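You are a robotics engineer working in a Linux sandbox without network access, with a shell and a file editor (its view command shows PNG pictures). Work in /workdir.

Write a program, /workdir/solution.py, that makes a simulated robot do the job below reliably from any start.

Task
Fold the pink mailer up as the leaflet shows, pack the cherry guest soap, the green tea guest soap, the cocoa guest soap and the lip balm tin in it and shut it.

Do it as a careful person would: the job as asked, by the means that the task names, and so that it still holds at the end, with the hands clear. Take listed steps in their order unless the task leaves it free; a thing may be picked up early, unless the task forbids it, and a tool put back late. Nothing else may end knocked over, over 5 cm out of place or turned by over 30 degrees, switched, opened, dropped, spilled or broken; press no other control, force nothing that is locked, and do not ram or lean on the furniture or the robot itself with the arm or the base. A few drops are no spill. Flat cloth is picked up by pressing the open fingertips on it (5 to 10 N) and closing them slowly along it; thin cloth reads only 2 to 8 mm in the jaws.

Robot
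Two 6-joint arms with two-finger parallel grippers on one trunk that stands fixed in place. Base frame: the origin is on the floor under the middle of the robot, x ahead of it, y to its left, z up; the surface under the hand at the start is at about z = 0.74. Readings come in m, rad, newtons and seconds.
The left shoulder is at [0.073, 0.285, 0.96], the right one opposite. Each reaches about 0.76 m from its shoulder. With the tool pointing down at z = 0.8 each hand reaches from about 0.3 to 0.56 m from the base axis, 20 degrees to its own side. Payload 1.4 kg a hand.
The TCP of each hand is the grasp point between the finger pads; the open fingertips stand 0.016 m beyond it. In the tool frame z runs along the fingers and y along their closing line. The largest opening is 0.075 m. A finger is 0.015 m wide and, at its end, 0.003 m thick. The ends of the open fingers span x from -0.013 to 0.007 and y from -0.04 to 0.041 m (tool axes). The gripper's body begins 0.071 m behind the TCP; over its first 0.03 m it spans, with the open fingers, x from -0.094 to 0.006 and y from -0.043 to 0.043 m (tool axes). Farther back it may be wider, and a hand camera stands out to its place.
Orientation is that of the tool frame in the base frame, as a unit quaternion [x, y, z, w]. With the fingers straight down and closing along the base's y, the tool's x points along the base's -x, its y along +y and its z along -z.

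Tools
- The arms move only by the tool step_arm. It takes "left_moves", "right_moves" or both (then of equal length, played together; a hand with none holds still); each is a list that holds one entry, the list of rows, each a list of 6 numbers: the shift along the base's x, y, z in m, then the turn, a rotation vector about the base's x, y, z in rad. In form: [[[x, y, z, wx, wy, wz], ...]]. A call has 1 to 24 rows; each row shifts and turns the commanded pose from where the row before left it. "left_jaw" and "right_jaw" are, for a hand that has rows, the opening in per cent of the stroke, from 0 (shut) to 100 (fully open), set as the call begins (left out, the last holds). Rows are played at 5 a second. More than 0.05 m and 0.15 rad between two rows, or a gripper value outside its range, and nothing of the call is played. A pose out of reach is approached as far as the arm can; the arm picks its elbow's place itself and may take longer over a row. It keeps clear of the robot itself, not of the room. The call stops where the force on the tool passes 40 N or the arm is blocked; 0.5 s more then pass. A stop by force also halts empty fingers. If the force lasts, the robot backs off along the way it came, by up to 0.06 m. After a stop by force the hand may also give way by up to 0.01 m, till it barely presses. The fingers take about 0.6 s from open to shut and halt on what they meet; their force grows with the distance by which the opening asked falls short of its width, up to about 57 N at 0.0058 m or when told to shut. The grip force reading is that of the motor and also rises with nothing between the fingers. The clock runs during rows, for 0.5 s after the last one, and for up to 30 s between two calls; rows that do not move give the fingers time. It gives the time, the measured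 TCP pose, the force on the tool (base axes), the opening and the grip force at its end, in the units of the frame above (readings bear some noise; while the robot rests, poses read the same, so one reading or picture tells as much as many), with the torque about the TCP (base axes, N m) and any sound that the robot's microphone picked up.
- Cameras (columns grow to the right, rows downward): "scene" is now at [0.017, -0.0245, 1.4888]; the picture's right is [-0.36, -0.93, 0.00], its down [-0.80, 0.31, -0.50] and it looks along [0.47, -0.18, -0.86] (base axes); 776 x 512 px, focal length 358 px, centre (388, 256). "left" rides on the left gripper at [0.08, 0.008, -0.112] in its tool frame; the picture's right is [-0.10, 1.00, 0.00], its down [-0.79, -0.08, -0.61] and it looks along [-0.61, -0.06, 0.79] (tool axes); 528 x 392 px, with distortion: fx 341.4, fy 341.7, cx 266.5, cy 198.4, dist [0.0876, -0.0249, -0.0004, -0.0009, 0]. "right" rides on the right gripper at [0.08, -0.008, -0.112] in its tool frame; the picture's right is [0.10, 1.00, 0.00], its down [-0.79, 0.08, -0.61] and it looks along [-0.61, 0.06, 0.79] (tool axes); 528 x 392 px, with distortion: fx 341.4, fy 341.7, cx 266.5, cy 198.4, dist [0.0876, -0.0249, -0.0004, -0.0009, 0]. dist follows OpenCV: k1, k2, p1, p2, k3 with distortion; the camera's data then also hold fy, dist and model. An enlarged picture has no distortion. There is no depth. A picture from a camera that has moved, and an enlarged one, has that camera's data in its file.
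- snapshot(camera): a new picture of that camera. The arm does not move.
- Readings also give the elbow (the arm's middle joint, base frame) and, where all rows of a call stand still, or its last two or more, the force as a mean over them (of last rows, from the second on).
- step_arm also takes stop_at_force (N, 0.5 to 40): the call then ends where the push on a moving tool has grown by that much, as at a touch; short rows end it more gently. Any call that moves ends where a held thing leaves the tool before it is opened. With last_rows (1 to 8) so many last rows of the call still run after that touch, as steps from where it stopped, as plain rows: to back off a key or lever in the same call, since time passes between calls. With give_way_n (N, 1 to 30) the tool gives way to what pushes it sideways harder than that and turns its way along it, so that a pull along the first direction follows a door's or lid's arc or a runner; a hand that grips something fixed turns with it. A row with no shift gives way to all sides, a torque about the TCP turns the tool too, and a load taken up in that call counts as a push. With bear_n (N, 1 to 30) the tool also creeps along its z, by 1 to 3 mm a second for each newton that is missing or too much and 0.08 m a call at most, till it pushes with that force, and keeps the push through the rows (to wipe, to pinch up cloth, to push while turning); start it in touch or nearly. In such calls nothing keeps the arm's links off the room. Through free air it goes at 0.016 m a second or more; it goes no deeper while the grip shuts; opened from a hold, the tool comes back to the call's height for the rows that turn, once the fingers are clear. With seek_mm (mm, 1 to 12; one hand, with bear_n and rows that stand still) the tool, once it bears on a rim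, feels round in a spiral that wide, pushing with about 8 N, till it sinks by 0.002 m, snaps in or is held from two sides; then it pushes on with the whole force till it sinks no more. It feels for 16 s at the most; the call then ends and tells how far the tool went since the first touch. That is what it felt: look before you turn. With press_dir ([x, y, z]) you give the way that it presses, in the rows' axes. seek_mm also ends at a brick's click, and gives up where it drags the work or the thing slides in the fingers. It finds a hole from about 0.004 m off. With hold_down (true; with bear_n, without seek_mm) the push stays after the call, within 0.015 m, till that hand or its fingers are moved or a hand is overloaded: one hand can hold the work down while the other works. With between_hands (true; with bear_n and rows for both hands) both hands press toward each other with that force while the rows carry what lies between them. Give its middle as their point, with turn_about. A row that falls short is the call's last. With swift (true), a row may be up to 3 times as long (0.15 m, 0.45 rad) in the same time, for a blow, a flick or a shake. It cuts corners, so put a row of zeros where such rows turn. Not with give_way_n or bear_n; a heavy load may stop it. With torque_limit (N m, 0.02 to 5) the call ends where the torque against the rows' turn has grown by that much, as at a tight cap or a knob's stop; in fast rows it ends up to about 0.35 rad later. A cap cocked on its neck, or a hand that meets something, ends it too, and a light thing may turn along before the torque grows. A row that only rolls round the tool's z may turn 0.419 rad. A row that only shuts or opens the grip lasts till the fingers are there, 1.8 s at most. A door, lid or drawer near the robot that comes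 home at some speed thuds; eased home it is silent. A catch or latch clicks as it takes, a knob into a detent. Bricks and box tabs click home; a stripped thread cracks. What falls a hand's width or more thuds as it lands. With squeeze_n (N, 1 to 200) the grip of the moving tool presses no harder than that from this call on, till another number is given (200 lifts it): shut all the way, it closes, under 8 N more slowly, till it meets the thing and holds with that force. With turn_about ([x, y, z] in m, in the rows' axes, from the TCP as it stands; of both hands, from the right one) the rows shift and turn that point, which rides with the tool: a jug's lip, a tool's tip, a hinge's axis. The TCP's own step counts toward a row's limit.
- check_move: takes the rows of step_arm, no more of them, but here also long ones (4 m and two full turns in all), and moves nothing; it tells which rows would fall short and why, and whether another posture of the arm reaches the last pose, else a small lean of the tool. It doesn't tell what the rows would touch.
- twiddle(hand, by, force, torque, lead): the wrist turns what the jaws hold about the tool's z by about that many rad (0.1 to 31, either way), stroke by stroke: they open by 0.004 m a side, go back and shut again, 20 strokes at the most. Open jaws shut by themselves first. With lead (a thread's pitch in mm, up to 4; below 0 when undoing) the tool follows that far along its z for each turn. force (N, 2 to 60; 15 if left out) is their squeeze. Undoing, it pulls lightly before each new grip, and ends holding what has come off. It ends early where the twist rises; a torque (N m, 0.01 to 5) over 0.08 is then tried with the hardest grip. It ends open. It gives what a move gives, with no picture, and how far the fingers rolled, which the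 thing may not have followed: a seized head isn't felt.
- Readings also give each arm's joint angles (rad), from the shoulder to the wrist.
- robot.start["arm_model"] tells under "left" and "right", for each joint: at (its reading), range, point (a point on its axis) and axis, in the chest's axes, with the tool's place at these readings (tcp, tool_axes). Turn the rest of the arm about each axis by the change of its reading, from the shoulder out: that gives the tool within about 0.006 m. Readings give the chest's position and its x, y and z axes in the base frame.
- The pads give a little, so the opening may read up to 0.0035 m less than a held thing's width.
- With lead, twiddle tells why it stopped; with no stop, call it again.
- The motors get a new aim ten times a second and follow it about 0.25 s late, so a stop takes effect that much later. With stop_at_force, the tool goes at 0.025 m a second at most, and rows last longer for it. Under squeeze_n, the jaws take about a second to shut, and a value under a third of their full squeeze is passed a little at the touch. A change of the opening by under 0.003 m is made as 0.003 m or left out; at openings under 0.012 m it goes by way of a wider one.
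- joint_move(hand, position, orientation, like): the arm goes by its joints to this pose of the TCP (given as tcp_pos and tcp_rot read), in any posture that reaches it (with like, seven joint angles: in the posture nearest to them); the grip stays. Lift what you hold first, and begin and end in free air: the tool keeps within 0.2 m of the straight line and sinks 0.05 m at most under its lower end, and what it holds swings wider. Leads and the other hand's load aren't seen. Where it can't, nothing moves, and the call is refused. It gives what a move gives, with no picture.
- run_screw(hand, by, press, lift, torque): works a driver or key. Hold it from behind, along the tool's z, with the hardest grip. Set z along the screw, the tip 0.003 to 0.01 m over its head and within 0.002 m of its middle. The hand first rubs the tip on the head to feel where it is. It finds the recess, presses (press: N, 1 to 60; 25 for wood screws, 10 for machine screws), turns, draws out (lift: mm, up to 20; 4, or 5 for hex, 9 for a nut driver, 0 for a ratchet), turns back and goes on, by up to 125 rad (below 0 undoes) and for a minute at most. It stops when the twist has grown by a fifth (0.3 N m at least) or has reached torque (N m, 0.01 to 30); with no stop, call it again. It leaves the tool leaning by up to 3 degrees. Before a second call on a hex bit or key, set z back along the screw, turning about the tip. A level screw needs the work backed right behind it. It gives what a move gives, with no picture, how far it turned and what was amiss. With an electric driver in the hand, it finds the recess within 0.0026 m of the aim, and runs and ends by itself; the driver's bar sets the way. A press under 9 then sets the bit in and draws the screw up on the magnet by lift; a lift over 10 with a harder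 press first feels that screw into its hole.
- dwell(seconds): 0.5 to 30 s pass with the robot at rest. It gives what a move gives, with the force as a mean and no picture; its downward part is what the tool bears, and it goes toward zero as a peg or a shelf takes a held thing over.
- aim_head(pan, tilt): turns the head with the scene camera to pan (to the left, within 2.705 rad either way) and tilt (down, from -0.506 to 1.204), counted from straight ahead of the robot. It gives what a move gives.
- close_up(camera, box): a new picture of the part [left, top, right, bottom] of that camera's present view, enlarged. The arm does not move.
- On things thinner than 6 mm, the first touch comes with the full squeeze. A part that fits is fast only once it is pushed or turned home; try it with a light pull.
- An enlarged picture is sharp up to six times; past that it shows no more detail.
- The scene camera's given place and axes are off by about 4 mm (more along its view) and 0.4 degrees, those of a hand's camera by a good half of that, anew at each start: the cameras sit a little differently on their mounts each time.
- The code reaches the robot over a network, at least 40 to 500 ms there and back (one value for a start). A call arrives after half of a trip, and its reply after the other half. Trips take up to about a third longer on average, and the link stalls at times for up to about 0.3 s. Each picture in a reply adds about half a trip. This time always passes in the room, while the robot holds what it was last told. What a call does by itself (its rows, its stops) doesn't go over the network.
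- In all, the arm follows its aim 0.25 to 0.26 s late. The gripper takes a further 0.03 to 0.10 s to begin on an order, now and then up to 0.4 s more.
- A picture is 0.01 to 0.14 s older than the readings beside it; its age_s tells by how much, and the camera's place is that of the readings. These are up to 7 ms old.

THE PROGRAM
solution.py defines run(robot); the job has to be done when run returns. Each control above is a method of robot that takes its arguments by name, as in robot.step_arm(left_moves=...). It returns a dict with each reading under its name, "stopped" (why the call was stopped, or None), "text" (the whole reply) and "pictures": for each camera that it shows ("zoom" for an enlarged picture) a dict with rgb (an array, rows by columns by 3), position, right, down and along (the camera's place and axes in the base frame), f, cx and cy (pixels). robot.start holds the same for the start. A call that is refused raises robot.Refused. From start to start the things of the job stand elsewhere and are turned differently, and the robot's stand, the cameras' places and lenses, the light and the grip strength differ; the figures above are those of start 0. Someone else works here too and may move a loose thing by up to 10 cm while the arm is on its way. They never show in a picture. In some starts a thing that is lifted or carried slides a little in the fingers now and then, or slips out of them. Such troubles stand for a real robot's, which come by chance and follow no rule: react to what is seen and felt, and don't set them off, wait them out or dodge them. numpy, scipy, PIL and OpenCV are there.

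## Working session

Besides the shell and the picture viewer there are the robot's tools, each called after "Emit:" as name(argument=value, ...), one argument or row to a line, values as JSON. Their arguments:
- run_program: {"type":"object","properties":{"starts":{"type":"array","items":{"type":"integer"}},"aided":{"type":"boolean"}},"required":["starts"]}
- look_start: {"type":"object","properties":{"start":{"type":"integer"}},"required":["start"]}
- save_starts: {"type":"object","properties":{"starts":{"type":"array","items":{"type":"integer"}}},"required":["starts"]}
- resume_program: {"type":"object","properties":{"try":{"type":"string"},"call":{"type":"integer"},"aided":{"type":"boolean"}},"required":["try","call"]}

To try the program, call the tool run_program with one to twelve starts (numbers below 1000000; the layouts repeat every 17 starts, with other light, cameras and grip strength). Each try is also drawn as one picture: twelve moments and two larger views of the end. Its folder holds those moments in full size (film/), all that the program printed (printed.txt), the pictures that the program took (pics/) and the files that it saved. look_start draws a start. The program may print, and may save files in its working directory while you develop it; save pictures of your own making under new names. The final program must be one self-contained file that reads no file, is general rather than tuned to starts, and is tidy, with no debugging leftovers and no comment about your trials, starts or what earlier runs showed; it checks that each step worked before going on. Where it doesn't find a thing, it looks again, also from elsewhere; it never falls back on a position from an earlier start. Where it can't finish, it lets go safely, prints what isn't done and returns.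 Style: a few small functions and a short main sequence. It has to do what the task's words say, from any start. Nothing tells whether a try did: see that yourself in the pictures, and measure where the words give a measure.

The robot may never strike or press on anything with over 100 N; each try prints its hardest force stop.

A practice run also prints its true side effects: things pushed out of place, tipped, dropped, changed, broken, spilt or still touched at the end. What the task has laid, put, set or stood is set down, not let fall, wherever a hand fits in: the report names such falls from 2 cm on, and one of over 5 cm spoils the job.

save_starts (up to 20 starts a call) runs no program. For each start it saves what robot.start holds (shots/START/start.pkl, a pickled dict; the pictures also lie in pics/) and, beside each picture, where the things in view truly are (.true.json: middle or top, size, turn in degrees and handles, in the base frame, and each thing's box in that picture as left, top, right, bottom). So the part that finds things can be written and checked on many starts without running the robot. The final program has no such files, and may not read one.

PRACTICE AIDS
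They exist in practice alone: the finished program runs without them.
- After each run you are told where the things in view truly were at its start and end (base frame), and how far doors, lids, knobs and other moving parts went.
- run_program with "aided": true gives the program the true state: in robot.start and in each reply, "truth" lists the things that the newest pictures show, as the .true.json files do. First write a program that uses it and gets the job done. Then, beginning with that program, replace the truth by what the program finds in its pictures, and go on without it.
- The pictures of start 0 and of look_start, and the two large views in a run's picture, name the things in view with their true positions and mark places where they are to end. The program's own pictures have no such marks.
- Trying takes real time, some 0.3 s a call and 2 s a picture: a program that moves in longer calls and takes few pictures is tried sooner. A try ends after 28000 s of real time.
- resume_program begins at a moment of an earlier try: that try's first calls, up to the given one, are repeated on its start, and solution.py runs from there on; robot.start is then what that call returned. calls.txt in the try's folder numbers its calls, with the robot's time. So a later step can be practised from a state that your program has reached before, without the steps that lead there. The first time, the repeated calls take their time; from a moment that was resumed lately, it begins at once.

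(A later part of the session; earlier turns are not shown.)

```bash
cd /workdir && ls && wc -l src/*.py dev.py mock.py
```

```text
G.pkl
G2.pkl
cal_1.pkl
cal_14.pkl
calfit.py
caltest.py
dev.py
exp.py
fitbody.py
fitcol.py
fitcol2.py
geo.py
last.sh
lay.py
mock.py
mont.py
offcal.py
old
pics
runs
shots
solution.py
src
start0
stiff.py
stiff2.py
stiff3.py
t.py
tab.py
topview.py
vis.py
  101 src/a_math.py
  133 src/b_arm.py
   60 src/c_card.py
  155 src/d_eye.py
  256 src/e_rig.py
  170 src/f_sight.py
  128 src/g_moves.py
   98 src/h_walls.py
  100 src/i_sides.py
   10 src/z_main.py
   99 dev.py
   54 mock.py
 1364 total
```

```bash
cd /workdir && cat src/a_math.py src/b_arm.py src/c_card.py
```

```text
from collections import namedtuple

import cv2
import numpy as np
from scipy.optimize import least_squares
from scipy.spatial.transform import Rotation

X, Y, Z = np.eye(3)
ZERO = np.zeros(3)
SIDE = {"left": 1, "right": -1}
OTHER = {"left": "right", "right": "left"}
TABLE = 740.0


def spin(v):
    return cv2.Rodrigues(np.asarray(v, float))[0]


def rot(axis, degrees):
    return spin(np.asarray(axis, float) / np.linalg.norm(axis) * np.radians(degrees))


def turns(axis, angle):
    """Rotation matrices about a coordinate axis, for an array of angles in rad."""
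    R = np.zeros(np.shape(angle) + (3, 3))
    i, j = (axis + 1) % 3, (axis + 2) % 3
    R[..., axis, axis] = 1
    R[..., i, i] = R[..., j, j] = np.cos(angle)
    R[..., j, i] = np.sin(angle)
    R[..., i, j] = -R[..., j, i]
    return R


def pose(p, R=np.eye(3)):
    T = np.zeros(np.broadcast_shapes(np.shape(p)[:-1], np.shape(R)[:-2]) + (4, 4))
    T[..., :3, :3], T[..., :3, 3], T[..., 3, 3] = R, p, 1
    return T


def inv(T):
    return pose(-T[:3, :3].T @ T[:3, 3], T[:3, :3].T)


def apply(T, p):
    shift = T[..., None, :3, 3] if T.ndim > 2 else T[:3, 3]
    return np.asarray(p, float) @ np.swapaxes(T[..., :3, :3], -1, -2) + shift


def about(point, R):
    """The turn R about a point."""
    return pose(point - R @ np.asarray(point, float), R)


def gap(A, B):
    """The shift and the rotation vector that lead from one pose to another."""
    return np.r_[B[:3, 3] - A[:3, 3], Rotation.from_matrix(B[:3, :3] @ A[:3, :3].T).as_rotvec()]


def norm(v):
    return np.linalg.norm(v, axis=-1)


def unit(v):
    return v / np.maximum(norm(v), 1e-9)[..., None]


def nudge(x):
    """The pose for a shift and a rotation vector."""
    return pose(x[:3], spin(x[3:6]))


def slide(x, y, degrees):
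    """Poses for shifts along the table and turns about the vertical."""
    return pose(np.stack(np.broadcast_arrays(x, y, 0.0), -1), turns(2, np.radians(degrees)))


def grid(*axes):
    return np.stack(np.meshgrid(*axes, indexing="ij"), -1).reshape(-1, len(axes))


def between(A, B, count):
    """So many poses on the straight way from A, the last of them B."""
    d = gap(A, B)
    return np.array([pose(A[:3, 3] + f * d[:3], spin(f * d[3:]) @ A[:3, :3]) for f in np.linspace(0, 1, count + 1)[1:]])


def azimuth(v):
    return np.degrees(np.arctan2(v[..., 1], v[..., 0]))


def ramp(x, low, high):
    return np.clip((x - low) / (high - low), 0, 1)


class Trouble(Exception):
    pass


def require(condition, complaint):
    if not condition:
        raise Trouble(complaint)


# The arms. The working point of a hand is the middle between its fingertips.
DOWN = np.diag([-1.0, 1.0, -1.0])
UPPER, FORE, CRANK, WRIST = 263.93, 245.0, 60.06, 74.73
TIP, TCP = np.array([44.0, 0.0, 181.56]), pose([0, 0, -16.0])
LOW = np.array([-2.583, -1.536, 0.5, -1.536, -1.536, -2.059])
HIGH = np.array([3.019, 2.059, 3.054, 1.536, 1.536, 2.059])
STIFFNESS = np.array([80, 80, 80, 10, 10, 10]) * 1000.0
FRICTION = np.radians([0.3, 0.8, 0.5, 0.5, 0.4, 0.3])
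SHELF = np.array([[-1000, -440, 795], [162, 440, 860]])

# Spheres that cover an arm: link (6 hand, 3 wrist, 2 forearm), x, y, z, radius, and whether it rides on a finger.
# Those with a y have a twin on the other side.
BALLS = [(6, 0, 1, -5, 5, 1), (6, -1, 2, -15, 7, 1), (6, -4, 2, -26, 9, 1), (6, -17, 2, -26, 6, 1), (6, -3, 3, -42, 9, 1),
         (6, -16, 3, -42, 9, 1), (6, -30, 3, -40, 7, 1), (6, -4, 6, -60, 11, 1), (6, -24, 6, -60, 11, 1),
         (6, -46, 6, -58, 10, 1), (6, -6, 10, -80, 13, 1), (6, -35, 10, -78, 13, 1), (6, -62, 10, -76, 13, 1),
         (6, -85, 12, -79, 13, 1), (6, -10, 30, -100, 15, 0), (6, -44, 30, -100, 15, 0), (6, -82, 30, -101, 15, 0),
         (6, -10, 0, -100, 15, 0), (6, -84, 0, -111, 20, 0), (6, -44, 0, -134, 31, 0), (6, -45, 0, -177, 33, 0),
         (6, 84, 0, -137, 20, 0), (6, 45, 0, -140, 10, 0), (6, 10, 0, -140, 10, 0),
         (3, -73, 0, 78, 30, 0), (3, -71, 0, 51, 30, 0), (3, -5, 0, 4, 49, 0),
         (2, -60, 0, 195, 38, 0), (2, -60, 0, 135, 37, 0), (2, -60, 0, 75, 40, 0)]
BALLS = np.array(BALLS + [(k, x, -y, z, r, -f) for k, x, y, z, r, f in BALLS if y], float)
RADII = BALLS[:, 4]
AT_TIP = (BALLS[:, 0] == 6) & (BALLS[:, 3] > -30)


def shoulder(hand):
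    return np.array([60.0, 300.0 * SIDE[hand], 960.0])


def chain(hand, q):
    """The frames of the six joints and of the fingertips, for an array of joint angles."""
    s = SIDE[hand]
    steps = ((shoulder(hand), 2, -s), (20 * X, 1, 1), (UPPER * Z, 1, 1), ([-CRANK, 0, FORE], 1, 1),
             (WRIST * Z, 0, -s), (0 * Z, 2, -s))
    frames = [np.eye(4)]
    for k, (link, axis, sign) in enumerate(steps):
        frames.append(frames[-1] @ pose(link, turns(axis, sign * q[..., k])))
    return frames[1:] + [frames[-1] @ pose(TIP)]


def joints(hand, T):
    """The joint angles for an array of fingertip poses; out of reach, the elbow's angle falls under its range."""
    s, R = SIDE[hand], T[..., :3, :3]
    w = T[..., :3, 3] - R @ TIP - shoulder(hand)
    yaw = np.arctan2(w[..., 1], w[..., 0])
    R = turns(2, -yaw) @ R
    pitch = np.arctan2(R[..., 0, 2], R[..., 2, 2]) % (2 * np.pi)
    R = turns(1, -pitch) @ R
    r, z = norm(w[..., :2]) - 20 - WRIST * np.sin(pitch), w[..., 2] - WRIST * np.cos(pitch)
    fore = np.hypot(FORE, CRANK)
    c = (r * r + z * z - UPPER ** 2 - fore ** 2) / (2 * UPPER * fore)
    bend = np.arccos(np.clip(c, -1, 1))
    q2 = np.arctan2(r, z) - np.arctan2(fore * np.sin(bend), UPPER + fore * np.cos(bend))
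    q3 = bend + np.arctan2(CRANK, FORE) - np.maximum(c - 1, 0) * 10
    return np.stack([-s * yaw, q2, q3, pitch - q2 - q3, -s * np.arctan2(-R[..., 1, 2], R[..., 2, 2]),
                     -s * np.arctan2(-R[..., 0, 1], R[..., 0, 0])], -1)


def jacobian(hand, q, point=ZERO):
    """How a point of the hand shifts (three columns) and the hand turns (three more) with each joint."""
    frames, s = np.stack(chain(hand, q), -3), SIDE[hand]
    axes = (frames[..., :6, :3, :3] @ np.array([-s * Z, Y, Y, Y, -s * X, -s * Z])[..., None])[..., 0]
    levers = frames[..., 6:, :3, :] @ [*point, 1] - frames[..., :6, :3, 3]
    return np.concatenate([np.cross(axes, levers), axes], -1)


def spheres(hand, q, opening):
    frames, local = chain(hand, q), BALLS[:, 1:4] + np.outer(BALLS[:, 5], Y) * opening / 2
    centres = np.zeros(q.shape[:-1] + (len(BALLS), 3), np.float32)
    for k in (2, 3, 6):
        on = BALLS[:, 0] == k
        centres[..., on, :] = local[on] @ np.swapaxes(frames[k][..., :3, :3], -1, -2) + frames[k][..., None, :3, 3]
    return centres


def shelf_gap(centres):
    to_shelf = norm(np.maximum(0, np.maximum(SHELF[0] - centres, centres - SHELF[1])))
    return (np.minimum(to_shelf, norm(abs(centres) - shoulder("left")) - 62) - RADII).min(-1)


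def arm_gap(a, b):
    d = (a * a).sum(-1)[..., :, None] + (b * b).sum(-1)[..., None, :] - 2 * a @ np.swapaxes(b, -1, -2)
    return (np.sqrt(np.maximum(d, 0)) - RADII[:, None] - RADII).min((-1, -2))


class Arm:
    """One arm: its joints as read and as commanded, and the errors between what is read and what is true."""

    def __init__(self, name, reply):
        self.name, self.errors = name, np.zeros(17)
        self.read(reply)
        self.aim = self.q
        self.mount = TCP @ inv(self.tcp) @ camera_pose(reply["pictures"][name])

    def read(self, reply):
        R = Rotation.from_quat(reply[self.name + "_tcp_rot"]).as_matrix()
        self.tcp = pose(np.array(reply[self.name + "_tcp_pos"]) * 1000, R)
        self.q = joints(self.name, self.tcp @ inv(TCP))
        self.opening, self.squeeze = max(reply[self.name + "_width"] * 1000, 0), reply[self.name + "_finger_force"]

    def stand(self, errors=None):
        e = self.errors if errors is None else errors
        return pose(e[12:15]) @ about(shoulder(self.name), spin([e[15], e[16], 0]))

    def tip(self, q=None, errors=None):
        e = self.errors if errors is None else errors
        return self.stand(e) @ chain(self.name, (self.q if q is None else q) + e[:6])[6]

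    def camera(self, q=None, errors=None):
        return self.tip(q, errors) @ self.mount @ nudge((self.errors if errors is None else errors)[6:12])

    def solve(self, T):
        return joints(self.name, inv(self.stand()) @ T) - self.errors[:6]

    def balls(self, q, opening):
        return apply(self.stand(), spheres(self.name, q + self.errors[:6], opening))

    def body(self):
        """Spheres (rows of centre and radius) around the whole arm as it stands."""
        frames = chain(self.name, self.q)
        upper = np.linspace(frames[1][:3, 3], frames[2][:3, 3], 7)
        return np.r_[np.c_[self.balls(self.q, self.opening), RADII], np.c_[upper, np.full(7, 45)]]

    def leaning(self, q, force, point=ZERO, torque=ZERO):
        """The command that makes the soft joints rest at q while the hand pushes with this force."""
        return q + jacobian(self.name, q, point) @ np.r_[force, torque] / STIFFNESS

    def push(self):
        """The force with which the fingertips push, from how far the joints trail their command."""
        J = jacobian(self.name, self.q)[:, :3]
        return np.linalg.lstsq(J / (STIFFNESS * FRICTION)[:, None], (self.aim - self.q) / FRICTION, rcond=None)[0]


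# The mailer as a flat drawing: x toward the lid, y to the left, from the middle of its floor.
# A panel is given by its parent, a point on its crease, the axis about which it folds up, and its outline.
CARD = 3.0
EAR = [(67.3, 100), (67.3, 156.8), (70.5, 160), (109.8, 160), (122.7, 137), (125.5, 100)]
PANELS = {
    "base": (None, None, None, [(-64, -103.2), (-64, 103.2), (64, 103.2), (64, -103.2)]),
    "front": ("base", (-64, 0), Y, [(-64, -101.3), (-127, -101.3), (-127, -10.3), (-121.5, -9), (-118, -5.5), (-116.5, 0),
                                    (-118, 5.5), (-121.5, 9), (-127, 10.3), (-127, 101.3), (-64, 101.3)]),
    "back": ("base", (64, 0), -Y, [(64, -101.3), (64, 101.3), (127.3, 101.3), (127.3, -101.3)]),
    "lid": ("back", (127.3, 0), -Y, [(127.3, -93.7), (127.3, 93.7), (252, 93.7), (252, -93.7)]),
    "tuck": ("lid", (251, 0), -Y, [(251, -88.3), (251, 88.3), (288, 88.3), (296, 86.7), (303, 82), (307.8, 75), (309.5, 67),
                                   (309.5, -67), (307.8, -75), (303, -82), (296, -86.7), (288, -88.3)]),
}
for _h, _s in SIDE.items():
    for _name, _parent, _v, _shape in (
            ("front_ear", "front", 99.8, [(-u, v) for u, v in EAR]),
            ("back_ear", "back", 99.8, EAR),
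            ("outer", "base", 103.2, [(-64.2, 103.2), (-65.3, 110), (-65.3, 167.6), (65.3, 167.6), (65.3, 110), (64.2, 103.2)]),
            ("top", _h + "_outer", 166.4, [(-61.3, 166.4), (-61.2, 173.1), (61.2, 173.1), (61.3, 166.4)]),
            ("inner", _h + "_top", 173.1, [(-61.2, 173.1), (-58.2, 234.5), (58.2, 234.5), (61.2, 173.1)]),
            ("wing", "lid", 91.4, [(129.8, 91.4), (131, 102), (135.5, 111), (143, 120), (153, 129), (166, 138), (182, 147),
                                   (226.2, 147), (246, 91.4)])):
        PANELS[f"{_h}_{_name}"] = (_parent, (0, _s * _v), _s * X, [(u, _s * v) for u, v in _shape])


def frames(M, angles):
    """Where each panel's part of the flat drawing lies, with the creases at these angles and the floor at M;
    but for a lift of the floor, a swing about its back crease and a roll about a side crease."""
    lift, swing, roll = (angles.get(name, 0.0) for name in ("lift", "swing", "roll"))
    M = M @ pose(lift * Z) @ about([64, 0, CARD / 2], rot(Y, swing)) @ about([0, -103 * np.sign(roll), 0], rot(X, roll))
    out = {}
    for name, (parent, at, axis, _) in PANELS.items():
        out[name] = out[parent] @ about([*at, CARD / 2], rot(axis, angles.get(name, 0.0))) if parent else M
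    return out


def hull(outline, tolerance):
    return cv2.approxPolyDP(cv2.convexHull(np.float32(outline), clockwise=False), tolerance, True)[:, 0].astype(float)


def prism(outline, low, high, tolerance=2.0):
    """The bounding planes (rows of normal and offset) of a convex prism: at least eight sides, then its two faces."""
    corners = hull(outline, tolerance)
    d = np.roll(corners, -1, 0) - corners
    n = np.c_[d[:, 1], -d[:, 0]] / norm(d)[:, None]
    sides = np.c_[n, np.zeros(len(n)), -(n @ np.array(outline).T).max(1)]
    return np.r_[sides[np.arange(max(len(n), 8)) % len(n)], [[0, 0, -1, low], [0, 0, 1, -high]]]


PRISMS = {name: prism(panel[3], 0, CARD) for name, panel in PANELS.items()}


def solid_gap(centres, radii, planes):
    """The least distance between the spheres and the prisms."""
    planes = np.float32(planes).transpose(1, 0, 2)
    d = planes[..., :3] @ np.float32(centres).reshape(-1, 3).T + planes[..., 3:]
    d = np.hypot(np.maximum(d[:8].max(0), 0), np.maximum(d[8:].max(0), 0)).min(0)
    return (d.reshape(centres.shape[:-1]) - radii).min(-1)
```

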